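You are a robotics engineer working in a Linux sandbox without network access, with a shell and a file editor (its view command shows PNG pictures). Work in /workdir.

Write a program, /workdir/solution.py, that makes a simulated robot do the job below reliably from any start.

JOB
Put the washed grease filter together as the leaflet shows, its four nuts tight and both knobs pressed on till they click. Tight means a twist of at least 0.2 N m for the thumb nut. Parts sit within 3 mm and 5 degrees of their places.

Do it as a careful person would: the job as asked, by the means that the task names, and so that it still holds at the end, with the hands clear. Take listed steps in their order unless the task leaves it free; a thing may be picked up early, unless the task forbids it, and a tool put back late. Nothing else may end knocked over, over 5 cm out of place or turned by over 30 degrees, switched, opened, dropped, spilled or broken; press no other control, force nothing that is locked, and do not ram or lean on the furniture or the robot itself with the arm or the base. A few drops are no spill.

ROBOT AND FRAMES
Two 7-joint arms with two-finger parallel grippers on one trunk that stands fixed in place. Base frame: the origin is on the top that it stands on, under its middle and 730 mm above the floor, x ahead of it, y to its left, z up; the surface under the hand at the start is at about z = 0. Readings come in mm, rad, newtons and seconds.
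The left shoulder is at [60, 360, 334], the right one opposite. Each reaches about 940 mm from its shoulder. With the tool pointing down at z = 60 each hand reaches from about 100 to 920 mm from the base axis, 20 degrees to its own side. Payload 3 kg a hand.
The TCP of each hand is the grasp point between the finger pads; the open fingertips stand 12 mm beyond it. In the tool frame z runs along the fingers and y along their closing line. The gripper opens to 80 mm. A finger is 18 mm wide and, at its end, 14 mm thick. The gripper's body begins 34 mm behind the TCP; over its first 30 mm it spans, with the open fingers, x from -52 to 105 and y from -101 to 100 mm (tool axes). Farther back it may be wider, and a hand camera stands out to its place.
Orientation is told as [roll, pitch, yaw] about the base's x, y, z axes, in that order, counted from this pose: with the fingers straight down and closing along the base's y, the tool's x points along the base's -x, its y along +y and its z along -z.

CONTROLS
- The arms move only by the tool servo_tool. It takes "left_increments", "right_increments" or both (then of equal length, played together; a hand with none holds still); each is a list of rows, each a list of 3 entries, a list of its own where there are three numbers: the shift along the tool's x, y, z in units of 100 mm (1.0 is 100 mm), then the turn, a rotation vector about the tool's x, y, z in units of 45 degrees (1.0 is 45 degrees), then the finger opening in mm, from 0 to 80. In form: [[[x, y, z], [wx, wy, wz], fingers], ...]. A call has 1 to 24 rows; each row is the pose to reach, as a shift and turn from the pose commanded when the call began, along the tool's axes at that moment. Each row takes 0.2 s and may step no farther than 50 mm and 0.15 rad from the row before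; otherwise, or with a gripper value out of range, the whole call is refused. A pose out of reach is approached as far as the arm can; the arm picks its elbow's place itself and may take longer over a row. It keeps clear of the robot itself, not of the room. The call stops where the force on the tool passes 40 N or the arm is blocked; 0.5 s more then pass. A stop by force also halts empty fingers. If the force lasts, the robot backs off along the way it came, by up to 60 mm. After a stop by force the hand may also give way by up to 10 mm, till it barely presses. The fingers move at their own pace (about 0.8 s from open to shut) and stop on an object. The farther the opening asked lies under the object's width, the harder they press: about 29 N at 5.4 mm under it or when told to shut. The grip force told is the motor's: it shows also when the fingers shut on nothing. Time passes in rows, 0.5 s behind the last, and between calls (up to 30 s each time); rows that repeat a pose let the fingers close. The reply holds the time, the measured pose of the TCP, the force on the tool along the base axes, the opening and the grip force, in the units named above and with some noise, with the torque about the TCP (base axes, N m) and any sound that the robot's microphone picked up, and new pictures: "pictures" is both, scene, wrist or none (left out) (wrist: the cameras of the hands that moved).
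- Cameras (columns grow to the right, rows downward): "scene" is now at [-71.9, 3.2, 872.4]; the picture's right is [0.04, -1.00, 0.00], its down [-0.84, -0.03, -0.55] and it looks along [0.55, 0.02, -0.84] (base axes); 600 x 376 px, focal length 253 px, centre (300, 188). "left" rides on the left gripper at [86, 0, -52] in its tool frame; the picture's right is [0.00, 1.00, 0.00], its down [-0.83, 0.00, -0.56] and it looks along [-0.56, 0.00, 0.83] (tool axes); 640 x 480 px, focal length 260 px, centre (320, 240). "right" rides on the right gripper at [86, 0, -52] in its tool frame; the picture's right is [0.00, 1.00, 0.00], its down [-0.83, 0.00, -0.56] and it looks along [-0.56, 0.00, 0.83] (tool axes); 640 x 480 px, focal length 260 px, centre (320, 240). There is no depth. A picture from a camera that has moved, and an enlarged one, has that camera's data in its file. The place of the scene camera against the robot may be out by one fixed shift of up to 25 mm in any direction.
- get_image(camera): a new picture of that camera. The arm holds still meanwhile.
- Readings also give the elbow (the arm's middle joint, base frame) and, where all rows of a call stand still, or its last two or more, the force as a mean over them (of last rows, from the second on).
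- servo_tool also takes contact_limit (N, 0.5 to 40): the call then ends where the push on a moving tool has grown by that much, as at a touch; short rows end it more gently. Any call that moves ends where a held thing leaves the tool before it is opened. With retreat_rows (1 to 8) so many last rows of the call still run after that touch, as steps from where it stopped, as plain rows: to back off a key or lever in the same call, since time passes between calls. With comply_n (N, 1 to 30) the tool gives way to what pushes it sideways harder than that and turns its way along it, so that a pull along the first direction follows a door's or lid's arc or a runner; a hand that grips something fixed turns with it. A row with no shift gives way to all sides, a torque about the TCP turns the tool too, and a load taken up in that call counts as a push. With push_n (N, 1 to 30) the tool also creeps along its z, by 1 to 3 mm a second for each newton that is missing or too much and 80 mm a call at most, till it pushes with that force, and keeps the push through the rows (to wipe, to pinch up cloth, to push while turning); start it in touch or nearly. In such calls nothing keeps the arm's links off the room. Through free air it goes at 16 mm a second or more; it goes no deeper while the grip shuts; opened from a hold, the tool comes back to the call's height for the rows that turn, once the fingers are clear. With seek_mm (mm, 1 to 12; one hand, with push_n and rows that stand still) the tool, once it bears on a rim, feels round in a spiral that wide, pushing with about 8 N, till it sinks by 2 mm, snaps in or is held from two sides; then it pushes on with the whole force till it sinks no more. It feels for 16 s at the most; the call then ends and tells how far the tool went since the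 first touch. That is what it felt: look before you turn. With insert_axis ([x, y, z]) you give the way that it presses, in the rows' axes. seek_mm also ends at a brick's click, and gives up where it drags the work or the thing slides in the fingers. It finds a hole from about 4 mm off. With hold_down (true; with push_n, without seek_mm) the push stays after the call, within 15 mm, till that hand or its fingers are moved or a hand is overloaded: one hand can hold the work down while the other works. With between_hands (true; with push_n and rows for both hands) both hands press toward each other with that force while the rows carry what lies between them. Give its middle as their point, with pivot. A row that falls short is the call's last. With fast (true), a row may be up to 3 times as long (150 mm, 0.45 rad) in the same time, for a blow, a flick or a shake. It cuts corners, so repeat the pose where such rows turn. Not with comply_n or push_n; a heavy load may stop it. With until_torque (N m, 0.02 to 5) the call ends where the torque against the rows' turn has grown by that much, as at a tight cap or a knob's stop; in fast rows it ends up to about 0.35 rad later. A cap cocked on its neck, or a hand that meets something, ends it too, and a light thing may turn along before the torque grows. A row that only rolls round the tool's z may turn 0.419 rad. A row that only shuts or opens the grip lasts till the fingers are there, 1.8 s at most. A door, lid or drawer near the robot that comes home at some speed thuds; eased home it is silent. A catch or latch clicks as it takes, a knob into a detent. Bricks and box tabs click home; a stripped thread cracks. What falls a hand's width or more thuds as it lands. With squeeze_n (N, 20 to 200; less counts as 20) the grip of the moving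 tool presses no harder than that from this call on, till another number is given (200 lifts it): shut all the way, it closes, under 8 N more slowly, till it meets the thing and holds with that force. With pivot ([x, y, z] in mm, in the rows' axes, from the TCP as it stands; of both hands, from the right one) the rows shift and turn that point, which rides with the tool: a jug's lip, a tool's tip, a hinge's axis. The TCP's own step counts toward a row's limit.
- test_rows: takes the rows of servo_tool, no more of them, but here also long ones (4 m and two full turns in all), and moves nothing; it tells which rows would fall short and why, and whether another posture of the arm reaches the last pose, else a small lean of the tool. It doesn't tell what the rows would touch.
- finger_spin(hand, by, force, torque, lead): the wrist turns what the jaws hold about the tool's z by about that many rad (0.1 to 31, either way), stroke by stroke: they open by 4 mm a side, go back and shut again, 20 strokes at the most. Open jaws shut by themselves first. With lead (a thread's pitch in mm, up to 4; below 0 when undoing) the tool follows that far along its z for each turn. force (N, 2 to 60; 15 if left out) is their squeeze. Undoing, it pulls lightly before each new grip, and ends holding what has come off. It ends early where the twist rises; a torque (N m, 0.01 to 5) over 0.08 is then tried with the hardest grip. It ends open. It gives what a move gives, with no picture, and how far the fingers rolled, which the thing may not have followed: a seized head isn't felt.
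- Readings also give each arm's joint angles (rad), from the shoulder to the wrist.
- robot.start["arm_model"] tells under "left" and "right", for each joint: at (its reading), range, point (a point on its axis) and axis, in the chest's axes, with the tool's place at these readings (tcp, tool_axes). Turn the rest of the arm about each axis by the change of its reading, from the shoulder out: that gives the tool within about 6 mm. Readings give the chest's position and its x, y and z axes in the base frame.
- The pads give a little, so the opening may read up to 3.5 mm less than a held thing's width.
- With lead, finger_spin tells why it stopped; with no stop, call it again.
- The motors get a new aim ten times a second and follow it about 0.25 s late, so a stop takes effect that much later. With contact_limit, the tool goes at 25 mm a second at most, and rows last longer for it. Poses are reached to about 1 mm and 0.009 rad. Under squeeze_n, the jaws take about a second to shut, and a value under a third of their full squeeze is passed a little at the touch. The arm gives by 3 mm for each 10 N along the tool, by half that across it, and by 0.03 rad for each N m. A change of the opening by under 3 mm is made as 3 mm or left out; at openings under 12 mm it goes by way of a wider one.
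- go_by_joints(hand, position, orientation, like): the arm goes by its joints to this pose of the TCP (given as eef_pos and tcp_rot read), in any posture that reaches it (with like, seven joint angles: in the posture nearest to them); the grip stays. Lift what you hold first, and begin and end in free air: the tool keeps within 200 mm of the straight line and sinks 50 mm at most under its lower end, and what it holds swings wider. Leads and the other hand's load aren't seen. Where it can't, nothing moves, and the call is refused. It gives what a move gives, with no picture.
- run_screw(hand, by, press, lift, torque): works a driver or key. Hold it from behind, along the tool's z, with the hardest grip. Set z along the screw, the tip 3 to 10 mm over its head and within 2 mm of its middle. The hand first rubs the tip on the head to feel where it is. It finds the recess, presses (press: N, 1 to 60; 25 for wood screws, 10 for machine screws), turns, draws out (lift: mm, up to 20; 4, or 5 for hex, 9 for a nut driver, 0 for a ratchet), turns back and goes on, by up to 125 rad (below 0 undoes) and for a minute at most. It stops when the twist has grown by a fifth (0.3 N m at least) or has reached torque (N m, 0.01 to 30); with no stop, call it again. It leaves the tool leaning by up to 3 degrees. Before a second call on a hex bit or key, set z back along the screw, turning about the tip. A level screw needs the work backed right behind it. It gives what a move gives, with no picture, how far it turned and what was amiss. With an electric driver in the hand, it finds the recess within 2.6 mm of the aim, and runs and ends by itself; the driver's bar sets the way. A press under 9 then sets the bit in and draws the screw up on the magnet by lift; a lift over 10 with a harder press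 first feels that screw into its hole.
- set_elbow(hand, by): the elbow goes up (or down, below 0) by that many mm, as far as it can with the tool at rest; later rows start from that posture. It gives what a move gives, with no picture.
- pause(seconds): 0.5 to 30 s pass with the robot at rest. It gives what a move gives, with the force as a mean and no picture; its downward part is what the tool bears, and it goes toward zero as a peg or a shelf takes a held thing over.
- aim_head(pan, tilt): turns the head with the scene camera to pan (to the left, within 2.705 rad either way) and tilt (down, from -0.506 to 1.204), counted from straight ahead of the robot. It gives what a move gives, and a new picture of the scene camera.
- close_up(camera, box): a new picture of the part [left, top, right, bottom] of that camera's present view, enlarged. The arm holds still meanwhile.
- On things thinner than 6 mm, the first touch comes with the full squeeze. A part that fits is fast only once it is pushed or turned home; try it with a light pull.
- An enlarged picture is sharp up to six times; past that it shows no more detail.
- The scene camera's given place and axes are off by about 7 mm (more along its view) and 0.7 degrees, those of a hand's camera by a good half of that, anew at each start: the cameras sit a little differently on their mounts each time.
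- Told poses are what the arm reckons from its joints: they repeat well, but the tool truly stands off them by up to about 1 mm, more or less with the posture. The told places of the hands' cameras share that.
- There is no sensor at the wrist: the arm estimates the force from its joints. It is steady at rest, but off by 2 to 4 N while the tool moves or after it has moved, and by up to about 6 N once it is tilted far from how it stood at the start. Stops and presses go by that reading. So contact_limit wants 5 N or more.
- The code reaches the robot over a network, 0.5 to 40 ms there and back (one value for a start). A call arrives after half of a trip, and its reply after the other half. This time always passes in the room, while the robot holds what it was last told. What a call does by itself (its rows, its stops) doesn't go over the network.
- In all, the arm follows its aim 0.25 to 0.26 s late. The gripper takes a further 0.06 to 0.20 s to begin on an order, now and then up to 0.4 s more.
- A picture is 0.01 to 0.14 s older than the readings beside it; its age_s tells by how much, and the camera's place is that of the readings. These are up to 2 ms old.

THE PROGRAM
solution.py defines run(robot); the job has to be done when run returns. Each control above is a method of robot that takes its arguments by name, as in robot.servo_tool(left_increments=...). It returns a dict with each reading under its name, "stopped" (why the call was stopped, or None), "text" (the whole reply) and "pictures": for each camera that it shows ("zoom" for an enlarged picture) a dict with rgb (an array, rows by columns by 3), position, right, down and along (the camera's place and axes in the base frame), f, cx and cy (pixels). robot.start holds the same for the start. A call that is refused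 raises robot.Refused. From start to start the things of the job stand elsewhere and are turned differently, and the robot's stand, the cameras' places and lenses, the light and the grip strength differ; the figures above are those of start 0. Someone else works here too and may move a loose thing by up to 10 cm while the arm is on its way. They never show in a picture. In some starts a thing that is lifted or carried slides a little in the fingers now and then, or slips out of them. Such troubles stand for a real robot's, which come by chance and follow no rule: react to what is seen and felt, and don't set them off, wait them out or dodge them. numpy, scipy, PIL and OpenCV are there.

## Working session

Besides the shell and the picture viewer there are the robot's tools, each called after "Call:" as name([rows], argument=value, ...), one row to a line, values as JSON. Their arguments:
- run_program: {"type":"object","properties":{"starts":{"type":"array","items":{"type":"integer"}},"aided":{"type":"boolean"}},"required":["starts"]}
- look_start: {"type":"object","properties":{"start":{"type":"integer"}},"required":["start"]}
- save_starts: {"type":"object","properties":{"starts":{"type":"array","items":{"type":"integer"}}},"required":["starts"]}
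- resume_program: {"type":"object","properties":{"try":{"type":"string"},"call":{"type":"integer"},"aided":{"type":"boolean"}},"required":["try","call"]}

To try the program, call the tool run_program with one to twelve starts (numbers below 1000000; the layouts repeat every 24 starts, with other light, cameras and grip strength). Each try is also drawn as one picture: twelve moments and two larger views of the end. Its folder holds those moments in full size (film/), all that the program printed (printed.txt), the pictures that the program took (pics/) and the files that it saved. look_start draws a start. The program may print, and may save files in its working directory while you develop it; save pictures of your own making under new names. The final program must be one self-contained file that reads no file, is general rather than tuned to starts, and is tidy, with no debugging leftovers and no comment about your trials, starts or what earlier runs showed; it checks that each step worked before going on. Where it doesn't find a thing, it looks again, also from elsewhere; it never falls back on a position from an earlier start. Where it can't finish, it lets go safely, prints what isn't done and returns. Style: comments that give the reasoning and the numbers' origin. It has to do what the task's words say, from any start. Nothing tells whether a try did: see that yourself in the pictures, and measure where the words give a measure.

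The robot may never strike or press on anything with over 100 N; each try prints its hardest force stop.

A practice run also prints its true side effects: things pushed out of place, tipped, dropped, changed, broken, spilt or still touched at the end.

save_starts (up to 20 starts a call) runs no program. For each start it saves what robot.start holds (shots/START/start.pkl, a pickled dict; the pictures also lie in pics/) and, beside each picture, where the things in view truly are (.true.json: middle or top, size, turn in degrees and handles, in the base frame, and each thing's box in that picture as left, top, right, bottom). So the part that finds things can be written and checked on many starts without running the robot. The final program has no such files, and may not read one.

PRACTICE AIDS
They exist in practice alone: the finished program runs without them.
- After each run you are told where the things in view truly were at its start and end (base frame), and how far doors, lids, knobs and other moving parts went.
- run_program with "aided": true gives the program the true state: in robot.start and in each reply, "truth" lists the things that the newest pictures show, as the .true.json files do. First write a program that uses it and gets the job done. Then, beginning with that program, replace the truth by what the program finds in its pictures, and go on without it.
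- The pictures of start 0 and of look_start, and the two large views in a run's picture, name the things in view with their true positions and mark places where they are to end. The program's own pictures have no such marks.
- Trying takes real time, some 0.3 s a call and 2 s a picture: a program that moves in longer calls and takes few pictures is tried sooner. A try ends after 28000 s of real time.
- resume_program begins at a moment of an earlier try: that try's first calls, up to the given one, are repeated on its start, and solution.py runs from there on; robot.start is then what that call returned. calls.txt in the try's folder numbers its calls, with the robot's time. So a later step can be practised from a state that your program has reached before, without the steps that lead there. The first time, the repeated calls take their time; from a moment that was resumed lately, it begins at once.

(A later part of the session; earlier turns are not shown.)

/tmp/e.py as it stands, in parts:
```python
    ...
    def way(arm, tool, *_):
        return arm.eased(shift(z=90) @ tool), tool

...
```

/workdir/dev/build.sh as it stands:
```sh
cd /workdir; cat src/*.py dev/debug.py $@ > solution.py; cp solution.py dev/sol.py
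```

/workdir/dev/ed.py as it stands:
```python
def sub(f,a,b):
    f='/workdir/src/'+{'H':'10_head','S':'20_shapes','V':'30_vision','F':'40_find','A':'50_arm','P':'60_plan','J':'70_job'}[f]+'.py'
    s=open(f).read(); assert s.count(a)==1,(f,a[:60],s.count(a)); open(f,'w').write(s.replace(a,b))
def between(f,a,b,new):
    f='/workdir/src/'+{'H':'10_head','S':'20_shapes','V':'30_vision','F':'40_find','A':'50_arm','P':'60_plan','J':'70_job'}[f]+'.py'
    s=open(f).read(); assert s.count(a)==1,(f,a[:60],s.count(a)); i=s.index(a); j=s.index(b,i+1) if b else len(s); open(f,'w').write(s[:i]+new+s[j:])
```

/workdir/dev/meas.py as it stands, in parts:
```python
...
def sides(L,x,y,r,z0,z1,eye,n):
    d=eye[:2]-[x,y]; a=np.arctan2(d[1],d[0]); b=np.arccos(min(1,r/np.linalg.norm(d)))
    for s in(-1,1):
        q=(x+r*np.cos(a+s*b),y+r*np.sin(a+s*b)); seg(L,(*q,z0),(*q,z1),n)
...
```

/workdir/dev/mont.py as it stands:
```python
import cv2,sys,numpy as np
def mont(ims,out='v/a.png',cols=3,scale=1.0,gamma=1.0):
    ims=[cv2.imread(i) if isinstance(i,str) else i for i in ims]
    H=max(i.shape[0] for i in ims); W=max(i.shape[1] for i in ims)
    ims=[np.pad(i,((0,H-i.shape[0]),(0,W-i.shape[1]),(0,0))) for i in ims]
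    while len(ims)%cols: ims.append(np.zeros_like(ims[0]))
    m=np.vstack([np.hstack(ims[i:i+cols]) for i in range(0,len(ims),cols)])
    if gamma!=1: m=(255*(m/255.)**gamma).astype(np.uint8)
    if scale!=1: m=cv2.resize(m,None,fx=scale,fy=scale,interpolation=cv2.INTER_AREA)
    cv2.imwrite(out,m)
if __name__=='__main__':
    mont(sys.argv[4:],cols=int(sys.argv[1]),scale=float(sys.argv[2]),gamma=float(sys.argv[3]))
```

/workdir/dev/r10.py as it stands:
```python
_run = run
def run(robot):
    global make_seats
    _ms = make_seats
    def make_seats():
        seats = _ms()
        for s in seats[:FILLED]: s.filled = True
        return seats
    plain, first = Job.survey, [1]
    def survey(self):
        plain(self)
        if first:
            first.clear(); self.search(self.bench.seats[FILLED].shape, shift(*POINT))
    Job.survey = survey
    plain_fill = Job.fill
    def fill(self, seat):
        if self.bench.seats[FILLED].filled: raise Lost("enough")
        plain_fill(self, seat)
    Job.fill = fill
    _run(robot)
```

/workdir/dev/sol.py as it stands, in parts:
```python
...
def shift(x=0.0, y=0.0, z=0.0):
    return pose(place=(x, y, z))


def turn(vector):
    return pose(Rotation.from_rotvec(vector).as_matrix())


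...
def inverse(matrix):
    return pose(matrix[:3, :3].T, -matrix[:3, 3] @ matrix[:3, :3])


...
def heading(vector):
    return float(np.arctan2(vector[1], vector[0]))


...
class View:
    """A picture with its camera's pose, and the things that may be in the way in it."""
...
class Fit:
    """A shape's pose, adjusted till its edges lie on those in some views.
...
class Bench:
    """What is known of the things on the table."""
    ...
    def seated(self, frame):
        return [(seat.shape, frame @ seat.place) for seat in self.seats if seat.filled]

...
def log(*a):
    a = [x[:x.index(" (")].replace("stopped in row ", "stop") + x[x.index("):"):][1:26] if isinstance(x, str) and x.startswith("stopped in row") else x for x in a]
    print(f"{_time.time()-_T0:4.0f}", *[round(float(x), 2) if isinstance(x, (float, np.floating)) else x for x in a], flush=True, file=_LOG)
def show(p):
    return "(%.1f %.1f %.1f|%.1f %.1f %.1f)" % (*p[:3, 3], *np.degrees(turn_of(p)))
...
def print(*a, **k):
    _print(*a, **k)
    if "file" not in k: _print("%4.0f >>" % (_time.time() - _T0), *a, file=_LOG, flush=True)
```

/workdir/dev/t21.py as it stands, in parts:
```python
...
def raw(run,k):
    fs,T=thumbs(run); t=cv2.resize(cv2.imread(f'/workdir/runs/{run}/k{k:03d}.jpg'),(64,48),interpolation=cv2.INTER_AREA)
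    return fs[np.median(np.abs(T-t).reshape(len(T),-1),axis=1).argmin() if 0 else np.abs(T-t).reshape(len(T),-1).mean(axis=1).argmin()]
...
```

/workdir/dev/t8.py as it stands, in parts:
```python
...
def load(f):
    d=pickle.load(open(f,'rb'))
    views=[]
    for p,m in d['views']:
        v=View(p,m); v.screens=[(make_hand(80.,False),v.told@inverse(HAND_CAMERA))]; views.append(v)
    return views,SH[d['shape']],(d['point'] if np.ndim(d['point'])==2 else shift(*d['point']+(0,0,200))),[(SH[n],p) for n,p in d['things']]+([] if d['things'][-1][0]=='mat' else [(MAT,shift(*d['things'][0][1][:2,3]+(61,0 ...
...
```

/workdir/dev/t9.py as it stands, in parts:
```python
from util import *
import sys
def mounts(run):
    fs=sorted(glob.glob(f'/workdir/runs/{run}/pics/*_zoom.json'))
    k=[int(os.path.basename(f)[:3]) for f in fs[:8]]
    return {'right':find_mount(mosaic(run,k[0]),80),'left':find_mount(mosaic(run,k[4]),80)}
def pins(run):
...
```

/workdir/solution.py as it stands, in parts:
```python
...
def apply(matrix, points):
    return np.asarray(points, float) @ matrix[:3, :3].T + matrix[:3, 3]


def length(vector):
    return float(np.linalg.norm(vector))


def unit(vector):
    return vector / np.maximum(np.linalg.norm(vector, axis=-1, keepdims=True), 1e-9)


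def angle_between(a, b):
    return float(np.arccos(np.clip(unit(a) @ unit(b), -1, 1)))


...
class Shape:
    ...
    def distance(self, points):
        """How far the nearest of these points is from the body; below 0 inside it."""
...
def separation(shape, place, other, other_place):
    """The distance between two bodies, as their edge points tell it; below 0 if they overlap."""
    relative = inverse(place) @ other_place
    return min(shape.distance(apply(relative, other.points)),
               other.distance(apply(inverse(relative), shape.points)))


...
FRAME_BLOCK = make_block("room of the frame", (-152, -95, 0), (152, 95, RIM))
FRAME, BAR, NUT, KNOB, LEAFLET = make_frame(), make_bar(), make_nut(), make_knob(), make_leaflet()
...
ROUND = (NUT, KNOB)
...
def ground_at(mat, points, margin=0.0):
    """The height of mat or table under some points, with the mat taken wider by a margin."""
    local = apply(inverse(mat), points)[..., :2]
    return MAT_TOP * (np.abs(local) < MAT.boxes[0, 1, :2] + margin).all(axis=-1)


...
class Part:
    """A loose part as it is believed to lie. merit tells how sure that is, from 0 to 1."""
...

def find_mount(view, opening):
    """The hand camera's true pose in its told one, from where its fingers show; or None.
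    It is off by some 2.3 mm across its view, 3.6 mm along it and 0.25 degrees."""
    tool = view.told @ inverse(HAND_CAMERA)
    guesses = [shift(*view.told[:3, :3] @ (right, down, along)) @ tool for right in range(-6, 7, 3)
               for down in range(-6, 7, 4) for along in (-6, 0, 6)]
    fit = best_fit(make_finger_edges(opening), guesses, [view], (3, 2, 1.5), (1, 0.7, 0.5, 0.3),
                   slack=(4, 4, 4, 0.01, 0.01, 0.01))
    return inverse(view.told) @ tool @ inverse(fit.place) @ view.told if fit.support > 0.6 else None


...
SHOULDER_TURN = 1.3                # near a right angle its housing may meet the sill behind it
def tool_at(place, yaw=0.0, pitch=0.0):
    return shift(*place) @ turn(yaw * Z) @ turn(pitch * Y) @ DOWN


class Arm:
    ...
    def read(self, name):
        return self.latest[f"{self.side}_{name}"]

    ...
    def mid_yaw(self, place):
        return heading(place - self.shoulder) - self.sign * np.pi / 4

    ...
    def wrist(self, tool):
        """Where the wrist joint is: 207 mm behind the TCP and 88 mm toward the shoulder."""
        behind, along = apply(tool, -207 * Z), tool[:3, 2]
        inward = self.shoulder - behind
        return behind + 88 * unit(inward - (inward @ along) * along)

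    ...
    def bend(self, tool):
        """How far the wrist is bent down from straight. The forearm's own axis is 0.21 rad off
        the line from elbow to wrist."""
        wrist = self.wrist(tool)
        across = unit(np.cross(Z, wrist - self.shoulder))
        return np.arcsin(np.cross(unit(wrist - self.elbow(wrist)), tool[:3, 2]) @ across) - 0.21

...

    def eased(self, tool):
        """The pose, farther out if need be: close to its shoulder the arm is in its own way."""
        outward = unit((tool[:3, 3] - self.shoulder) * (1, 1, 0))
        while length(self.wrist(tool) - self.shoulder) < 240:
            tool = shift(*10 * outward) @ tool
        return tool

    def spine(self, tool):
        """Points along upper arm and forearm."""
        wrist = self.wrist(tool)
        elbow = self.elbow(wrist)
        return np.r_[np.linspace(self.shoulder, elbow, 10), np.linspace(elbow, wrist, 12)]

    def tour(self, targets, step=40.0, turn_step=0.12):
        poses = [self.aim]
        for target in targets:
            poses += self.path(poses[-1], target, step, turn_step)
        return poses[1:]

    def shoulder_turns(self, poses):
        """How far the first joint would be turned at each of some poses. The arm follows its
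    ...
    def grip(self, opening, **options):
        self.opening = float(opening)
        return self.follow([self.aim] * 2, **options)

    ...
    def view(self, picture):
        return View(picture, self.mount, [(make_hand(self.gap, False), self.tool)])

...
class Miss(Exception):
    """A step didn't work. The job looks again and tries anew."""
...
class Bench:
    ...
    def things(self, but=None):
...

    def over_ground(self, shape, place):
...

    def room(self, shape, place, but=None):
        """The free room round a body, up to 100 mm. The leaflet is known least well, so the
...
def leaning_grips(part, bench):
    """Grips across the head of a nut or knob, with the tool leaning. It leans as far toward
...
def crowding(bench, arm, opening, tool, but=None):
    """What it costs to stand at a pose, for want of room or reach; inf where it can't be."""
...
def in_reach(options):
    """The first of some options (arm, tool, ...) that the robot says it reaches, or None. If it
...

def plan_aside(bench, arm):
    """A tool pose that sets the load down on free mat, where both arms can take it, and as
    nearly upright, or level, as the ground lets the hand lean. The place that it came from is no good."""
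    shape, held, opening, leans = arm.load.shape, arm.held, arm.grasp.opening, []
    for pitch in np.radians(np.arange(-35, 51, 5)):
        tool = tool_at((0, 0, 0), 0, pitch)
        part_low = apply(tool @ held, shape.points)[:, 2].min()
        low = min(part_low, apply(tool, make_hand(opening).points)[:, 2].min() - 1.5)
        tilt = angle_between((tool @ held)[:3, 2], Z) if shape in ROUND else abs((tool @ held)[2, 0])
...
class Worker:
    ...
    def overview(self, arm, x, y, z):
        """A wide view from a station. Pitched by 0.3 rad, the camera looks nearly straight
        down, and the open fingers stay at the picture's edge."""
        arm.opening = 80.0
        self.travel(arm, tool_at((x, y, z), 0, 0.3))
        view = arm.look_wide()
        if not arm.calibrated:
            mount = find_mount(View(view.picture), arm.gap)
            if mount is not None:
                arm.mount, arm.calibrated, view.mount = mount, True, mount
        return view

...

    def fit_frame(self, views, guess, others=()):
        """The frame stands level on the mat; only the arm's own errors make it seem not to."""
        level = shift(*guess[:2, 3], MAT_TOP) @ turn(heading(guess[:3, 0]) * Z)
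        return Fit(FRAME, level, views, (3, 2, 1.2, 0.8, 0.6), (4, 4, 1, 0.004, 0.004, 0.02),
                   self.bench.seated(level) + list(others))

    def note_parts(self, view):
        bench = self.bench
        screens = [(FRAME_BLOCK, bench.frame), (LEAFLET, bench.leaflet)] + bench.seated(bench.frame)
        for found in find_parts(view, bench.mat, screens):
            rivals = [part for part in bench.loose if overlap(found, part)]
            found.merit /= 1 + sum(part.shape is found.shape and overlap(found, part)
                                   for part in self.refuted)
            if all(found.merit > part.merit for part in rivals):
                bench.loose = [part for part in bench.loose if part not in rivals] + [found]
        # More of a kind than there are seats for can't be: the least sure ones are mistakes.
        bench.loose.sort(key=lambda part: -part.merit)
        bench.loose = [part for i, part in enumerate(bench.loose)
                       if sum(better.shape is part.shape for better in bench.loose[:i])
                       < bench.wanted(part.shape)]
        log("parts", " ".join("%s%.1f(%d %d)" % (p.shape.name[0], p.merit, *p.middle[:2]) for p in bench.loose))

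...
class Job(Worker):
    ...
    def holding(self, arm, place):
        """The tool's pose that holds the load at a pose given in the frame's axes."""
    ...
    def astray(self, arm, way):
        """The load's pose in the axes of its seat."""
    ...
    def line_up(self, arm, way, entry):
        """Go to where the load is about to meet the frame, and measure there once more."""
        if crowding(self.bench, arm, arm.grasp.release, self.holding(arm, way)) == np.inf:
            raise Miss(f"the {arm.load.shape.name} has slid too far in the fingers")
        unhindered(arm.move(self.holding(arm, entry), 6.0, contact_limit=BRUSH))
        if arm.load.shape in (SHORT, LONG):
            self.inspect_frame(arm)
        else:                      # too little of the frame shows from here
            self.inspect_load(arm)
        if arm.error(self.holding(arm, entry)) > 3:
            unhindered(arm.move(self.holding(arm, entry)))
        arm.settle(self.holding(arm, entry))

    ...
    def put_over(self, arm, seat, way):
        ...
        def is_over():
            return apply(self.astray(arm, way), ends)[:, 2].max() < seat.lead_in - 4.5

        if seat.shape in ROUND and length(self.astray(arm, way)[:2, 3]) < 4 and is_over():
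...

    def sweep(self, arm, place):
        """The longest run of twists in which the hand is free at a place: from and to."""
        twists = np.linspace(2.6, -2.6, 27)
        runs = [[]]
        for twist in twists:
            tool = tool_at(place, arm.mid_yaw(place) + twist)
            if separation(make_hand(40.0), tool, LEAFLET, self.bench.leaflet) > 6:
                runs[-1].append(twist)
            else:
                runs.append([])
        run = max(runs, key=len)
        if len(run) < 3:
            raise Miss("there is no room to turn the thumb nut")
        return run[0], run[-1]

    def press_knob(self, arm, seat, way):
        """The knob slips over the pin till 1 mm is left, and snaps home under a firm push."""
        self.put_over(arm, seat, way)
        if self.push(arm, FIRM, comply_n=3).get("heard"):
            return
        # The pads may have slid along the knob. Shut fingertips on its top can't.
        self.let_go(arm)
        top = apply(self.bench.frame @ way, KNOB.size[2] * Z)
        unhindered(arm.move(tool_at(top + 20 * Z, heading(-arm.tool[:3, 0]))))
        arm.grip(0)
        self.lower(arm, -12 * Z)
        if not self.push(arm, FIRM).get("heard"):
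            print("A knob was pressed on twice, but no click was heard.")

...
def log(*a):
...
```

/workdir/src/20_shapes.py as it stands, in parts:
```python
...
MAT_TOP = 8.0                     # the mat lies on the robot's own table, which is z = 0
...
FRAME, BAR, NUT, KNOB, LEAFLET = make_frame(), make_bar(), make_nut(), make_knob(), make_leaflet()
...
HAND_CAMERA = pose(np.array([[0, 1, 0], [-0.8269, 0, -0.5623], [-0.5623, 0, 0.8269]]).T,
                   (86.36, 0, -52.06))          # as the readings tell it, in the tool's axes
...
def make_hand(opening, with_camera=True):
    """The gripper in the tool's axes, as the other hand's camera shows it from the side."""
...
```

```bash
cd /workdir; sed -n 188,262p runs/039_start55/log.txt | sed 's/ q3.*//; s/stopped in row//' | grep -v "stroke.*None" | cut -c1-170; cat dev/util.py | head -40
```

```text
1486 confirm thumb nut 0.62 (1.1 -0.3 -0.2|0.5 0.3 -0.0) frame 0.65
k131 k132 1492 inspect thumb nut 0.62 (647.6 -12.8 8.8|1.1 -1.9 -0.5) was (650.5 -13.0 11.4|-3.4 0.8 -157.5)
k133 1493 pick left True (0.0 0.0 14.5|0.0 0.0 45.0) 39.0
1495 inspect thumb nut 0.77 (647.0 -13.9 9.5|1.3 -2.5 -3.6) was (647.3 -13.0 8.7|-0.0 0.0 -0.5)
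k134 1502 shut 25.1 31.6 (1.0 -0.5 -0.4|-0.1 -0.1 0.1)
1514 elbow left 12.18 [0.4 0.5 0.6] [0.6 0.5 0.4] 4.94 (1.9 -0.6 0.5|0.1 -0.0 0.1) None
1517 load 0.82 (-0.7 0.1 -0.1|0.1 0.7 -0.0) in hand (-0.6 0.0 14.4|0 gap 25.1
k135 1517 frame 0.67 118 (0.9 -0.2 0.8|-0.1 0.3 -0.4)
k136 1520 load 0.84 (0.2 0.1 0.3|-0.0 0.1 0.0) in hand (-0.4 0.1 14.6|0 gap 25.1
k137 1526 lowered [-1.5, 1.1, 0.8] (-1.2 -0.3 15.4|-0.1 0.1 -0.1)
1572 push 8 {'seek_mm': 3} None None [-4.2, 2.5, -0.2]
1572 over True (1.2 -4.5 6.1|0.3 -0.4 -0.3)
1594 stroke 0.58 False 24.8 [-0.6, -1.4, 1.8] [ 367.9 -115.6   71.6] stop12: the torque grew by the 
1745 stroke 6.2 True 25.1 [-1.3, -2.9, 0.5] [ 366.5 -115.    70.1] stop13: the torque grew by the 
1755 stroke 6.26 True 24.8 [-2.7, 1.8, 2.5] [ 367.7 -113.7   70. ] stop4: the torque grew by the 
1762 confirm thumb nut 0.6 (3.4 -3.3 0.9|1.1 0.8 0.0) frame 0.45
k138 k139 1768 inspect thumb nut 0.61 (662.0 311.4 8.5|1.1 -1.4 0.9) was (662.3 311.6 8.1|0.5 -0.4 0.1)
k140 1770 pick left True (0.0 0.0 14.5|0.0 0.0 30.0) 39.0
1772 inspect thumb nut 0.8 (661.9 311.1 9.6|1.5 -2.8 1.6) was (661.8 311.2 8.5|0.0 -0.0 0.9)
k141 1778 shut 25.1 31.8 (-0.1 0.8 -0.7|0.2 -0.0 -0.2)
1790 load 0.79 (1.2 0.3 0.4|-0.1 0.7 0.0) in hand (1.4 0.3 14.9|0. gap 25.1
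k142 1790 frame 0.37 136 (0.4 -1.1 0.6|-0.1 0.2 -0.4)
k143 1795 load 0.78 (-0.3 -0.2 0.3|-0.1 0.0 0.0) in hand (1.1 0.2 15.2|0. gap 25.1
k144 1801 lowered [-0.7, -1.2, 2.1] (0.5 -0.1 17.5|-0.1 0.1 -0.1)
1816 push 8 {'seek_mm': 3} stop5: it sank and bears again None [-5.3, 1.8, -11.0]
1816 over True (1.7 -5.7 6.6|-0.1 0.2 -0.0)
1970 stroke 6.08 True 25.1 [-1.3, -2.0, 1.6] [517.7 165.2  66.4] stop8: the torque grew by the 
1978 stroke 6.1 True 24.8 [-3.2, -2.4, 2.5] [516.6 165.5  66.9] stop3: the torque grew by the 
1984 confirm thumb nut 0.64 (3.5 -4.1 -0.7|1.2 1.1 0.0) frame 0.48
k145 k146 1988 inspect thumb nut 0.61 (477.6 432.2 8.6|0.2 -2.2 -2.3) was (477.4 432.7 8.1|1.4 -1.0 -0.6)
k147 1989 pick left True (0.0 0.0 14.5|0.0 0.0 75.0) 39.0
1990 inspect thumb nut 0.78 (476.9 432.2 9.7|2.4 -1.7 -0.1) was (477.2 432.2 8.6|-0.0 0.0 -2.3)
k148 1997 shut 25.1 32.3 (-0.1 -0.4 -0.8|0.1 -0.1 0.1)
2009 load 0.8 (1.1 -0.3 0.9|-0.1 0.9 0.0) in hand (1.3 -0.3 15.4|0 gap 25.1
k149 2009 frame 0.5 118 (1.1 0.0 0.6|0.0 0.2 0.0)
k150 2014 load 0.81 (-0.2 0.3 -0.1|-0.1 -0.2 0.0) in hand (1.0 0.0 15.3|0. gap 25.1
k151 2020 lowered [-2.6, 2.5, 1.9] (-0.6 -0.5 17.0|0.2 -0.1 -0.2)
2032 push 8 {'seek_mm': 3} stop5: it sank and bears again None [3.6, 1.8, -5.2]
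2032 over True (-4.8 -0.2 11.6|0.5 -0.1 -0.3)
2043 >> Trying again: the thumb nut isn't between the fingers.
2045 elbow left 10.48 [ 1.2  0.7 -0.4] [ 1.1  0.7 -0.3] 5.39 (-0.2 0.0 0.2|-0.0 -0.1 -0.0) None
2065 fallen [(0.69, 84, 84, False, '(548 -110 21)', 'roll -5'), (0.69, 83, 83, False, '(548 -110 21)', 'roll -5'), (0.69, 83, 83, False, '(548 -110 21)', 'roll -7'), (0.1
k152 k153 k154 2078 untwisted [0.1, 0.0, -0.1, 2.0, 0.0, 1.1, 0.0] (619.8 360.3 343.8|0.1 -0.1 0.1)
2106 parts k0.7(635 -342) k0.6(413 -381) t0.5(548 -110)
2122 parts k0.7(635 -342) k0.6(413 -381) t0.5(548 -110)
2152 inspect thumb nut 0.6 (550.4 -108.8 8.0|-0.3 -0.9 0.2) was (551.6 -117.2 13.0|-36.8 -25.0 -19.8)
k155 2154 pick right True (0.0 0.0 14.5|0.0 0.0 0.0) 39.0
2158 inspect thumb nut 0.31 (549.9 -108.1 8.0|-0.4 0.6 0.2) was (550.2 -108.7 8.0|0.0 0.0 0.2)
k156 2158 >> Trying again: a thumb nut doesn't lie as it was thought to.
2177 fallen [(0.64, 107, 107, True, '(548 -110 21)', 'roll -8'), (0.64, 107, 107, True, '(548 -110 21)', 'roll -6'), (0.64, 106, 106, True, '(548 -110 21)', 'roll -7'), (
k157 k158 k159 2190 inspect thumb nut 0.75 (545.2 -110.4 11.1|-7.8 16.9 -1.8) was (544.9 -111.0 10.7|-7.2 15.8 -2.1)
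k160 2194 pick right False (-0.3 -0.4 13.5|7.6 -6.9 2.4) 39.0
2196 inspect thumb nut 0.77 (544.7 -110.1 11.4|-7.3 17.9 -5.9) was (545.2 -110.4 11.1|-7.8 16.9 -1.8)
k161 2202 shut 25.4 32.0 (-0.1 -0.5 -0.1|0.2 -0.2 -0.1)
2205 load 0.43 (-9.8 -0.7 9.1|-1.0 21.6 0.3) in hand (-3.7 -1.8 21.0| gap 25.4
k162 2207 aside (647.4 -13.4 25.0|23.5 -23.5 87.8) part (649.2 0.3 8.6|-3.8 -6.1 86.9)
2215 elbow right 31.14 [-0.2  0.8  0.7] [0.1 0.7 0.4] 5.94 (-0.4 -0.0 -0.9|0.1 -0.2 -0.3) None
2235 inspect thumb nut 0.55 (647.1 -6.4 8.6|0.1 -2.7 0.1) was (649.4 1.0 9.0|-3.5 -6.1 87.1)
k163 2237 pick left True (0.0 0.0 14.5|0.0 0.0 15.0) 39.0
2239 inspect thumb nut 0.76 (646.9 -6.5 9.6|0.6 -3.4 -0.1) was (646.6 -6.4 8.6|-0.0 0.0 0.1)
k164 2246 shut 24.8 31.7 (-0.0 -0.6 -0.8|-0.3 0.1 0.1)
2254 load 0.82 (0.7 0.0 0.8|0.2 0.6 -0.0) in hand (0.9 -0.0 15.3|0 gap 24.8
import json,glob,cv2,numpy as np,time
from sol import *
from mont import mont
np.set_printoptions(precision=2,suppress=True,linewidth=160)
def pic(f):
    c=json.load(open(f[:-4]+'.json')); c['rgb']=cv2.imread(f)[:,:,::-1]; return c
def things(s):
    seen={}
    for f in glob.glob(f'/workdir/shots/{s}/pics/*.true.json'):
        for t in json.load(open(f))['things']: seen[(t['name'],tuple(t['centre']))]=t
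    return [t for k,t in sorted(seen.items())]
def mosaic(run,k):
    t=[pic(f'/workdir/runs/{run}/pics/{k+i:03d}_zoom.png') for i in range(4)]
    c=dict(t[0]); r=[x['rgb'].astype(np.float32) for x in t]
    def g(a,b): return np.median((a.mean(-1)+1)/(b.mean(-1)+1))
    r[1]*=g(r[0][:,-2:],r[1][:,:2]); r[2]*=g(r[0][-2:],r[2][:2]); r[3]*=g(r[1][-2:],r[3][:2])
    c['rgb']=np.vstack([np.hstack(r[:2]),np.hstack(r[2:])]); return View(c)
def draw(view,items,im=None):
    if im is None: im=np.clip(view.rgb[:,:,::-1],0,255).astype(np.uint8).copy()
    for sh,pl in items:
        P,N,off,w=match_edges(sh,pl,view,0.6)
        uv,_=view.project(P)
        for u,q in zip(uv,w): cv2.circle(im,tuple(np.round(u*16).astype(int).tolist()),14,(0,255,0) if q>.4 else (0,0,255),-1,cv2.LINE_AA,4)
    return im
import pickle,functools,os
@functools.lru_cache(None)
def mount_of(s,h):
    f=f'/workdir/dev/mounts/{s}{h}.npy'
    if not os.path.exists(f):
        os.makedirs('/workdir/dev/mounts',exist_ok=True)
        d=pickle.load(open(f'/workdir/shots/{s}/start.pkl','rb')); np.save(f,find_mount(View(d['pictures'][h]),80))
    return np.load(f)
def sview(s,h):
    v=mosaic(f'008_start{s}',3 if h=='right' else 7); v.mount=mount_of(s,h); v.screens=[(make_hand(0,False),v.told@inverse(HAND_CAMERA))]; return v
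```

```bash
cd /workdir; ls runs/039_start55 | grep -v "^k[0-9]"; ls runs/039_start55/pics | head -8; python3 - <<'E'
import json,glob
for f in glob.glob('/workdir/shots/7/pics/*scene*.true.json'):
    for t in json.load(open(f))['things']:
        if 'frame' in t['name']: print(t)
E
```

```text
calls.txt
film
film.png
log.txt
pics
printed.txt
search046.pkl
search151.pkl
search156.pkl
solution.py
000_left.json
000_left.png
000_right.json
000_right.png
000_scene.json
000_scene.png
003_zoom.json
003_zoom.png
{'name': 'filter frame', 'centre': [445.0, 22.0, 37.0], 'size': [304.0, 190.0, 58.0], 'yaw': 90.0, 'tilt': 0, 'foot_top_z': [8.0, 66.0], 'box': [262, 168, 359, 229]}
```

```bash
cd /workdir; cat > dev/t30.py <<'E'
from t21 import *
import pickle
run='039_start55'
M=mounts(run)
d=pickle.load(open(f'/workdir/runs/{run}/search046.pkl','rb'))
fr=d['things'][0][1]; print(show(fr))
b=Bench()
for s in b.seats[:11]: s.filled=True
def go(ks,fr):
    vs=[]
    for k in ks:
        v=View(pic(raw(run,k)),M['left']); v.screens=[(make_hand(30.,False),v.told@inverse(HAND_CAMERA))]; vs.append(v)
    res=[]
    for x,y in [(0,0)]+[(x,y) for x in (-5,0,5) for y in (-5,0,5) if x or y]:
        g=shift(x,y)@shift(*fr[:2,3],MAT_TOP)@turn(heading(fr[:3,0])*Z)
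        t=time.time()
        f=Fit(FRAME,g,vs,(3,2,1.2,.8,.6),(4,4,1,.004,.004,.02),b.seated(g))
        res.append((f.score,f.support,x,y,show(inverse(fr)@f.place)))
    print(ks,'t',round(time.time()-t,2),'first %.0f %.2f'%res[0][:2],res[0][-1],'| best %.0f %.2f'%max(res)[:2],max(res)[2:])
for ks in ([131,132],[136],[138,139],[143],[145,146],[150]): go(ks,fr)
E
cd dev; python3 t30.py
```

```text
(445.2 22.8 8.2|-0.0 0.1 89.7)
[131, 132] t 0.06 first 88 0.55 (0.1 0.6 -0.7|-0.2 -0.2 0.5) | best 101 0.61 (-5, 0, '(0.2 0.4 -1.0|0.1 -0.3 0.7)')
[136] t 0.03 first 44 0.67 (1.2 0.2 0.2|-0.1 0.0 0.2) | best 44 0.67 (0, 0, '(1.2 0.2 0.2|-0.1 0.0 0.2)')
[138, 139] t 0.08 first 34 0.37 (2.2 0.3 -0.4|0.0 -0.3 -0.6) | best 95 0.50 (-5, 5, '(2.4 4.0 0.2|-0.1 0.0 -0.7)')
[143] t 0.04 first 32 0.51 (2.9 4.1 0.5|-0.0 -0.1 -0.7) | best 33 0.53 (0, 5, '(3.2 4.1 0.6|-0.0 -0.1 -0.7)')
[145, 146] t 0.07 first 8 0.33 (2.5 1.8 0.1|-0.1 -0.1 -0.4) | best 66 0.52 (-5, 5, '(2.8 4.4 -0.9|0.0 -0.1 -0.5)')
[150] t 0.03 first 24 0.50 (3.7 -0.8 0.5|-0.1 0.1 -0.2) | best 46 0.71 (-5, 5, '(3.6 5.8 0.3|-0.1 0.1 -0.1)')
```

```bash
cd /workdir; for d in runs/03[4-9]_start*; do [ -f $d/log.txt ] && grep -A2 " over " $d/log.txt | grep -B1 -E "stroke|isn't between" | grep " over " ; done | sed 's/.*(//; s/|.*//' | awk '{print $3}' | sort -n | uniq -c | awk '{printf "%s(%s) ",$2,$1}'; echo; grep -h "Q1" runs/039_start*/log.txt | sed 's/.*Q1//' | awk '{print $1,$2,$3,$4}' | sort | uniq -c | sort -k4 | tail -30; grep -n -B12 -A6 "!! stop" runs/039_start57/log.txt | cut -c1-170 | tail -42
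```

```text
3.2(1) 3.4(1) 4.2(1) 5.6(1) 5.8(1) 6.0(5) 6.1(5) 6.2(3) 6.4(4) 6.5(7) 6.6(4) 6.7(3) 6.8(2) 6.9(6) 7.0(3) 7.1(1) 7.2(1) 7.3(2) 7.4(5) 7.5(4) 7.6(3) 7.8(1) 8.2(1) 11.6(1) 
     18 left servo_tool [ 1.4
      6 left servo_tool [ 1.5
      1 left set_elbow [ 1.6
     27 left servo_tool [ 1.6
      5 left servo_tool [ 1.7
      9 left servo_tool [ 1.8
      1 right set_elbow [-1.4 0.2
      2 right servo_tool [-1.4 0.3
      1 right set_elbow [-1.6 0.1
      2 right servo_tool [-1.7 0.2
160-1189 stroke 1.66 False 24.9 [-2.1, -2.2, 0.5] [374.4 181.7  71.7] None
161-1194 Q1 left servo_tool [ 1.8  0.3 -1.   2.8  0.9  0.3  1.2] (375.1 182.4 71.3|-0.4 -0.0 75.0)
162-1197 Q1 left servo_tool [ 1.7  0.3 -1.   2.8  0.9  0.3  1.2] (375.5 182.3 71.4|-0.4 0.3 74.5)
163-1212 stroke 2.49 False 24.9 [-3.4, 0.4, 0.2] [374.5 181.8  70.6] None
164-1218 Q1 left servo_tool [ 1.8  0.3 -1.   2.8  0.9  0.3  1.2] (375.2 182.5 70.0|0.1 0.1 74.9)
165-1220 Q1 left servo_tool [ 1.8  0.3 -1.   2.8  0.9  0.3  1.2] (375.4 182.4 70.1|0.0 -0.0 74.7)
166-1234 stroke 3.31 False 24.9 [-3.1, -0.1, 1.7] [374.5 181.9  69.4] None
167-1239 Q1 left servo_tool [ 1.7  0.3 -1.   2.8  0.9  0.3  1.2] (375.5 182.8 69.5|-0.2 -0.0 74.9)
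168-1242 Q1 left servo_tool [ 1.7  0.3 -1.   2.8  0.9  0.3  1.2] (375.7 182.8 69.5|-0.2 -0.1 74.3)
169-1254 stroke 4.14 False 24.9 [-5.5, 0.1, 1.6] [374.5 182.   68.8] None
170-1259 Q1 left servo_tool [ 1.7  0.3 -1.   2.8  0.9  0.3  1.2] (374.0 182.5 68.3|-0.1 0.1 75.0)
171-1260 Q1 left servo_tool [ 1.7  0.3 -1.   2.8  0.9  0.3  1.2] (375.0 181.9 69.5|-0.1 0.1 74.5)
172:1260 !! stop1: the force on the tool p None
173-1274 stroke 4.97 True 24.6 [-2.6, -2.0, 3.0] [374.2 181.8  68.6] None
174-1279 Q1 left servo_tool [ 1.6  0.3 -0.9  2.8  0.8  0.3  1.2] (374.9 182.5 69.2|-0.2 -0.1 74.8)
175-1282 Q1 left servo_tool [ 1.6  0.3 -0.9  2.8  0.8  0.3  1.2] (375.2 182.4 69.2|-0.3 -0.1 74.8)
176-1294 stroke 5.8 True 24.6 [-3.0, -3.0, 2.1] [373.7 181.9  68.3] None
177-1302 Q1 left servo_tool [ 1.6  0.3 -0.9  2.8  0.8  0.3  1.3] (375.1 182.1 68.1|-0.2 -0.2 75.0)
178-1305 Q1 left servo_tool [ 1.6  0.3 -0.9  2.8  0.8  0.3  1.2] (375.1 182.1 68.0|-0.2 -0.2 74.3)
```

```bash
cd /workdir; cat > /tmp/e1.py <<'E'
from ed import *
between("P","def plan_aside(bench, arm):",None,'''def ways_to_set_down(arm):
    """Leans of the tool that bring its load onto the mat, each with the load's tilt. First come
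    those that leave it level or upright. A nut or knob that would topple from there (at about
    0.6 rad) is better laid flat on its side."""
    shape, hand, ways = arm.load.shape, make_hand(arm.grasp.opening), []
    for pitch in np.radians(np.arange(-35, 51, 5)):
        tool = tool_at((0, 0, 0), 0, pitch)
        place = tool @ arm.held
        part_low = apply(place, shape.points)[:, 2].min()
        low = min(part_low, apply(tool, hand.points)[:, 2].min() - 1.5)
        tilt = angle_between(place[:3, 2], Z) if shape in ROUND else abs(place[2, 0])
        cost = min(tilt, 0.6 + abs(tilt - np.pi / 2) / 2) + 0.04 * (part_low - low)
        ways.append((cost, tilt, shift(z=MAT_TOP - low) @ tool))
    return [way[1:] for way in sorted(ways, key=lambda way: way[0])]


def plan_aside(bench, arm):
    """A tool pose that sets the load down on free mat, if possible where both arms can take it
    well. The place that it came from is no good."""
    shape, held, opening = arm.load.shape, arm.held, arm.grasp.opening

    def merit(spot):
        free = min(other.distance(apply(inverse(place), [spot + 25 * Z]))
                   for other, place in bench.things() + [(FRAME_BLOCK, bench.frame)])
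        return (min(free, 90) - 0.2 * np.hypot(spot[0] - 470, spot[1])
                - 30 * (length((spot - arm.load.middle)[:2]) < 30))

    def is_easy(tool):
        return arm.bend(tool) > 0.15 and crowding(bench, arm, opening, tool) < 7

    def is_free(place):
        return (ground_at(bench.mat, apply(place, shape.points), -10).all()
                and bench.over_ground(shape, place) < 8 and bench.room(shape, place) > 25)

    def options(ways, choosy):
        for tilt, leaning in ways:
            # From its side a part is taken next with the hand leaning far toward its top.
            lying = Part(shape, shift(*bench.mat[:2, 3]) @ leaning @ held, 1.0)
            retakes = leaning_grips(lying, bench) if shape in ROUND and tilt > 0.5 else []
            retakes = sorted(retakes, key=lambda grip: grip.cost)[:6]
            for spot in spots[:30]:
                tools = [shift(*spot) @ turn(k * np.pi / 6 * Z) @ leaning for k in range(12)]
                for tool in sorted(tools, key=arm.strain):
                    if choosy:
                        good = is_easy(tool) and (not retakes or any(
                            is_easy(tool @ held @ grip.tool) for grip in retakes))
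                    else:
                        good = crowding(bench, arm, opening, tool) < np.inf
                    if good and is_free(tool @ held):
                        yield arm, tool

    spots = sorted((apply(bench.mat, (x, y, 0)) * (1, 1, 0) for x in range(-140, 141, 35)
                    for y in range(-420, 421, 35)), key=merit, reverse=True)
    ways = ways_to_set_down(arm)
    option = in_reach(options(ways[:4], True)) or in_reach(options(ways, False))
    if not option:
        raise Miss(f"no room to lay a {shape.name} down")
    return option[1]


''')
sub("F","def find_mount(view, opening):","def find_mount(view, tool, opening):")
sub("F","    tool = view.told @ inverse(HAND_CAMERA)\n","")
sub("J","find_mount(View(view.picture), arm.gap)","find_mount(View(view.picture), arm.tool, arm.gap)")
between("J","    def fit_frame(","    def note_parts",'''    def fit_frame(self, views, guess, others=()):
        """The frame stands level on the mat; only the arm's own errors make it seem not to. It
        may have been nudged, so after a poor fit it is sought to all sides. Another place has
        to be clearly better, though."""
        level, fits = shift(*guess[:2, 3], MAT_TOP) @ turn(heading(guess[:3, 0]) * Z), []
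        for x, y in itertools.product((0, -5, 5), repeat=2):
            start = shift(x, y) @ level
            fits.append(Fit(FRAME, start, views, (3, 2, 1.2, 0.8, 0.6),
                            (4, 4, 1, 0.004, 0.004, 0.02), self.bench.seated(start) + list(others)))
            if fits[0].support > 0.65:
                break
        return max(fits, key=lambda fit: fit.score + 10 * (fit is fits[0]))

''')
between("A","    def eased(","    def spine",'''    def eased(self, tool):
        """The pose, farther out or in if need be. Close to its shoulder the arm is in its own way."""
        outward = unit((tool[:3, 3] - self.shoulder) * (1, 1, 0))
        while length(self.wrist(tool) - self.shoulder) < 240:
            tool = shift(*10 * outward) @ tool
        while length(self.wrist(tool) - self.shoulder) > 710:
            tool = shift(*-10 * outward) @ tool
        return tool

''')
sub("J","""        if crowding(self.bench, arm, arm.grasp.release, self.holding(arm, way)) == np.inf:
""","""        seated = shift(z=2.5) @ self.holding(arm, way)     # the load's height is known that well
        if crowding(self.bench, arm, arm.grasp.release, seated) == np.inf:
""")
sub("J","""            return apply(self.astray(arm, way), ends)[:, 2].max() < seat.lead_in - 4.5
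""","""            # Beside its stud a nut can still sink by the 5 mm of its collar.
            sunk = seat.lead_in - apply(self.astray(arm, way), ends)[:, 2].max()
            return sunk > (7 if seat.shape is NUT else 4.5)
""")
between("J","    def sweep(","    def press_knob",'''    def sweep(self, arm, place):
        """The longest run of twists in which the hand is free at a place: from and to. The
        shoulder turns along with the hand, which may cost up to half of that run."""
        runs = [[]]
        for twist in np.linspace(2.6, -2.6, 27):
            tool = tool_at(place, arm.mid_yaw(place) + twist)
            if separation(make_hand(40.0), tool, LEAFLET, self.bench.leaflet) > 6:
                runs[-1].append((twist, tool))
            else:
                runs.append([])
        run = max(runs, key=len)
        if len(run) < 5:
            raise Miss("there is no room to turn the thumb nut")
        twists, tools = zip(*run)
        turns = np.array(arm.shoulder_turns(arm.tour(tools[:1]) + list(tools))[-len(run):])
        log("sweep", np.round(turns[::3], 1))
        return np.array(twists)[turns <= max(SHOULDER_TURN, np.median(turns))][[0, -1]]

''')
E
PYTHONPATH=dev python3 /tmp/e1.py; sed -i 's/find_mount(mosaic(run,k\[0\]),80)/fm(mosaic(run,k[0]))/; s/find_mount(mosaic(run,k\[4\]),80)/fm(mosaic(run,k[4]))/; s/^import sys$/import sys\ndef fm(v): return find_mount(v,v.told@inverse(HAND_CAMERA),80)/' dev/t9.py
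cat > dev/n.py <<'E'
_run2 = run
def run(robot):
    global FILLED, POINT
    FILLED, POINT = 14, (324, 417, 13)
    _run2(robot)
E
sh dev/build.sh dev/r10.py dev/n.py; python3 -c "import ast;ast.parse(open('solution.py').read())"; grep -n "" runs/039_start53/calls.txt | sed -n '540,620p' | cut -d: -f2 | awk '{printf "%s:%s:%s ", $1,$2,substr($4,1,5)}'; grep -c . runs/039_start53/log.txt; ls runs/039_start53/pics | tail -3
```

```text
540:798.6:close 541:799.7:test_ 542:800.6:servo 543:800.7:close 544:801.5:servo 545:804.4:servo 546:805.6:servo 547:806.8:servo 548:806.8:close 549:810.4:close 550:819.0:servo 551:823.8:servo 552:824.9:servo 553:826.3:servo 554:828.2:servo 555:828.2:close 556:829.5:servo 557:829.5:close 558:830.9:servo 559:830.9:close 560:837.7:test_ 561:839.4:servo 562:839.4:close 563:839.5:test_ 564:840.5:servo 565:840.5:close 566:841.2:servo 567:841.9:servo 568:842.6:servo 569:845.8:servo 570:846.9:servo 571:848.0:servo 572:848.0:close 573:852.1:servo 574:852.1:close 575:860.7:servo 576:865.3:servo 577:866.4:servo 578:867.3:servo 579:869.0:servo 580:869.0:close 581:870.4:servo 582:870.4:close 583:871.7:servo 584:871.8:close 585:878.5:test_ 586:880.1:servo 587:880.2:close 588:880.3:test_ 589:881.2:servo 590:881.2:close 591:882.0:servo 592:882.7:servo 593:885.8:servo 594:887.1:servo 595:888.3:servo 596:888.3:close 597:891.6:close 598:899.6:servo 599:904.2:servo 600:905.3:servo 601:906.8:servo 602:908.6:servo 603:908.6:close 604:908.7:test_ 605:910.6:servo 606:912.4:go_by 607:913.7:servo 608:913.7:close 609:915.1:servo 610:915.1:close 611:921.6:test_ 612:923.1:servo 613:923.1:close 614:923.2:test_ 615:924.1:servo 616:924.2:close 617:924.9:servo 618:925.6:servo 619:926.4:servo 620:929.3:servo 315
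875_zoom.png
877_zoom.json
877_zoom.png
```

```bash
cd /workdir; sed -n '425,545p' runs/039_start53/calls.txt | awk '{printf "%s:%s:%s ", $1,$2,substr($4,1,5)}'
```

```text
425:620.2:servo 426:621.4:servo 427:624.9:servo 428:626.0:servo 429:629.0:servo 430:630.1:servo 431:632.2:servo 432:633.5:servo 433:634.9:servo 434:636.0:servo 435:637.0:servo 436:637.0:close 437:638.1:servo 438:638.1:close 439:638.6:test_ 440:642.8:servo 441:642.8:close 442:643.8:test_ 443:645.2:servo 444:645.2:close 445:646.0:servo 446:649.1:servo 447:650.2:servo 448:651.3:servo 449:653.4:servo 450:654.7:servo 451:657.3:servo 452:657.3:close 453:659.4:servo 454:659.4:close 455:661.5:servo 456:661.5:close 457:669.7:test_ 458:671.5:servo 459:671.5:close 460:671.9:test_ 461:672.9:servo 462:672.9:close 463:674.2:servo 464:676.0:servo 465:676.0:close 466:677.3:servo 467:677.3:close 468:678.6:servo 469:678.6:close 470:686.7:test_ 471:688.4:servo 472:688.4:close 473:688.8:test_ 474:689.7:servo 475:689.7:close 476:690.6:servo 477:691.3:servo 478:692.0:servo 479:692.7:servo 480:695.7:servo 481:697.0:servo 482:697.9:servo 483:697.9:close 484:698.8:servo 485:702.1:servo 486:702.1:close 487:702.1:close 488:703.0:servo 489:704.5:servo 490:705.5:servo 491:705.5:close 492:706.2:servo 493:707.0:servo 494:707.7:servo 495:710.0:servo 496:711.1:servo 497:711.9:servo 498:714.2:servo 499:715.5:servo 500:719.1:servo 501:720.2:servo 502:723.8:servo 503:725.1:servo 504:728.6:servo 505:729.7:servo 506:733.4:servo 507:734.5:servo 508:739.2:servo 509:740.3:servo 510:743.8:servo 511:745.1:servo 512:748.7:servo 513:749.8:servo 514:753.3:servo 515:754.6:servo 516:758.1:servo 517:759.2:servo 518:762.8:servo 519:763.9:servo 520:767.4:servo 521:768.5:servo 522:772.0:servo 523:773.1:servo 524:777.5:servo 525:778.6:servo 526:782.1:servo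 527:783.4:servo 528:785.6:servo 529:786.7:servo 530:788.6:servo 531:789.9:servo 532:791.6:servo 533:792.7:servo 534:793.6:servo 535:793.6:close 536:795.5:servo 537:795.5:close 538:795.9:test_ 539:798.6:servo 540:798.6:close 541:799.7:test_ 542:800.6:servo 543:800.7:close 544:801.5:servo 545:804.4:servo 
```

Call:
resume_program(try="039_start53", call=537)

```text
start 53: the program ran to its end; ended at 1044 s after 142 calls; force stops 0; side effects: none; picture: runs/041_start53/film.png
truly, at the start (base frame, mm): filter frame middle [445.0, 30.0, 37.0], turned 90.0 degrees; short baffle middle [637.0, -229.0, 16.0], turned 180.0 degrees; short baffle middle [571.0, -229.0, 16.0], turned 180.0 degrees; short baffle middle [505.0, -229.0, 16.0], turned 180.0 degrees; short baffle middle [439.0, -228.0, 16.0], turned 180.0 degrees; short baffle middle [358.0, -382.0, 16.0], turned -45.0 degrees; long baffle middle [606.0, 301.0, 16.0], turned 180.0 degrees; long baffle middle [536.0, 301.0, 16.0], turned 180.0 degrees; long baffle middle [466.0, 301.0, 16.0], turned 180.0 degrees; long baffle middle [396.0, 302.0, 16.0], turned 180.0 degrees; clamp bar middle [640.0, 29.0, 18.0], turned 90.0 degrees; clamp bar middle [584.0, 29.0, 18.0], turned 90.0 degrees; lifting knob middle [486.0, -399.0, 20.0], turned -170.0 degrees; lifting knob middle [648.0, -373.0, 20.0], turned -100.0 degrees; thumb nut middle [495.0, 434.0, 16.0], turned -177.0 degrees; thumb nut middle [666.0, 380.0, 16.0], turned 15.0 degrees
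truly, at the end (base frame, mm): filter frame middle [444.0, 30.0, 37.0], turned 90.0 degrees; short baffle middle [445.0, 85.0, 24.0], turned 90.0 degrees; short baffle middle [444.0, -26.0, 24.0], turned -90.0 degrees; short baffle middle [445.0, 142.0, 24.0], turned 89.0 degrees; short baffle middle [443.0, -82.0, 24.0], turned 89.0 degrees; short baffle middle [444.0, 30.0, 24.0], turned 89.0 degrees; long baffle middle [445.0, 57.0, 32.0], turned -90.0 degrees; long baffle middle [443.0, 2.0, 32.0], turned -90.0 degrees; long baffle middle [444.0, -54.0, 32.0], turned -91.0 degrees; long baffle middle [444.0, 114.0, 32.0], turned -90.0 degrees; clamp bar middle [517.0, 30.0, 49.0], turned 90.0 degrees; clamp bar middle [371.0, 31.0, 49.0], turned 90.0 degrees; lifting knob middle [486.0, -399.0, 20.0], turned -170.0 degrees; lifting knob middle [648.0, -373.0, 20.0], turned -100.0 degrees; thumb nut middle [369.0, -111.0, 57.0], turned 131.0 degrees; thumb nut middle [519.0, 170.0, 57.0], turned -149.0 degrees
Giving up: enough.
Not done: knob, knob.
```

```bash
cd /workdir; cut -c1-200 runs/041_start53/log.txt | sed 's/ q3.*//'
```

```text
1266 untwisted [0.3, 0.0, -0.3, 2.0, 0.0, 1.1, -0.0] (620.2 -359.6 343.6|-0.1 -0.0 0.1)
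1302 parts k0.7(647 -373) k0.6(485 -398)
1317 parts k0.7(647 -373) k0.6(485 -398) t0.4(313 417)
1349 fallen [(0.31, 3, -154, np.False_, '(320 417 21)', 'roll 1')]
k1 k2 k3 1355 inspect thumb nut 0.76 (324.6 418.1 13.1|4.0 -90.4 3.9) was (324.4 418.3 12.8|4.3 -89.7 4.4)
k4 1356 pick left False (3.3 0.0 9.4|-0.0 110.5 0.0) 39.0
1358 inspect thumb nut 0.81 (324.7 418.0 13.6|4.1 -90.5 4.0) was (324.6 418.1 13.1|4.0 -90.4 3.9)
k5 1366 shut 24.8 21.4 (0.0 0.2 -0.1|0.2 0.1 -0.1)
1370 load 0.83 (0.3 -0.1 0.6|0.2 0.4 -0.7) in hand (-9.7 0.0 0.5|-0 gap 24.8
k6 1371 aside (647.3 -5.1 24.6|26.1 7.0 -148.0) part (639.6 -9.6 20.9|-110.1 -30.2 -109.9)
1412 inspect thumb nut 0.72 (640.2 -9.1 20.3|-52.9 68.8 -12.3) was (639.1 -9.8 21.3|-110.1 -30.4 -109.7)
k7 1413 pick left False (-2.8 -2.8 12.7|18.4 -44.1 42.6) 39.0
1415 inspect thumb nut 0.8 (639.6 -9.0 21.1|-54.9 71.0 -11.8) was (640.2 -9.1 20.3|-52.9 68.8 -12.3)
k8 1422 shut 24.8 21.0 (-0.7 -0.2 -0.1|-0.1 -0.1 -0.2)
1425 load 0.72 (-1.0 0.3 1.7|0.1 3.4 -0.1) in hand (6.2 0.2 12.9|19 gap 24.8
k9 1426 aside (647.4 29.9 24.7|-23.5 -23.5 -87.8) part (647.6 28.8 10.5|9.5 23.6 -133.5)
1462 inspect thumb nut 0.86 (646.2 32.5 8.4|1.4 0.2 0.9) was (647.6 28.6 10.6|9.6 23.7 -133.2)
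k10 1467 pick right True (0.0 0.0 14.5|0.0 0.0 90.0) 39.0
1469 inspect thumb nut 0.86 (646.2 32.4 8.8|1.6 0.0 1.4) was (646.3 32.3 8.4|-0.0 -0.0 0.9)
k11 1477 shut 24.8 21.1 (0.2 -0.2 0.6|0.1 -0.2 -0.2)
1486 load 0.81 (-0.3 0.1 -0.3|-0.0 -1.2 -0.0) in hand (-0.6 0.1 14.2|- gap 24.8
k12 1486 frame 0.68 125 (-0.1 1.4 1.7|-0.1 0.0 -0.3)
k13 1491 load 0.79 (0.0 0.3 0.0|-0.0 0.0 -0.0) in hand (-0.6 0.5 14.2|- gap 24.8
k14 1499 lowered [-0.2, 0.2, -0.3] (0.1 1.2 14.6|0.0 0.0 -0.3)
1509 push 8 {'seek_mm': 3} stop5: it sank and bears again None [-0.7, 0.4, -9.4]
1509 over True (-0.6 1.4 5.1|0.0 0.0 -0.3)
1512 sweep [0.2 0.3 0.4 0.5 0.7 0.8 0.9 1.  1.2]
1532 stroke 0.83 False 25.2 [-0.5, -0.6, 0.1] [ 517.4 -110.7   70.6] None
1566 stroke 1.66 False 25.2 [-0.2, 0.1, -0.4] [ 517.4 -110.8   69.7] None
1583 stroke 2.48 False 25.2 [-1.3, 1.1, -1.1] [ 517.4 -110.8   68.5] None
1604 stroke 3.31 True 25.2 [-0.4, -0.6, -0.3] [ 517.1 -110.2   67.5] None
1632 stroke 4.14 True 24.8 [0.6, 1.0, -0.7] [ 517.3 -110.4   66.7] None
1666 stroke 4.97 True 24.8 [0.9, 0.0, -3.6] [ 517.3 -110.7   65.3] None
1702 stroke 5.8 True 24.8 [1.6, 0.3, 0.4] [ 517.2 -110.3   65.8] None
1727 stroke 6.62 True 25.6 [-0.2, -2.0, 2.0] [ 517.  -111.3   67.2] None
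1742 stroke 6.68 True 25.6 [-0.9, 0.3, -1.1] [ 517.4 -111.    67. ] stop4: the torque grew by the 
1767 stroke 7.51 True 25.6 [-3.6, -3.3, -0.2] [ 516.5 -111.    66.6] None
1789 stroke 7.72 True 25.2 [-1.4, -0.5, 0.3] [ 516.5 -111.5   66.3] stop6: the torque grew by the 
1797 confirm thumb nut 0.71 (0.4 1.4 0.2|-0.2 -1.0 0.0) frame 0.77
k15 k16 1797 >> Giving up: enough.
1804 >> Not done: knob, knob.
```

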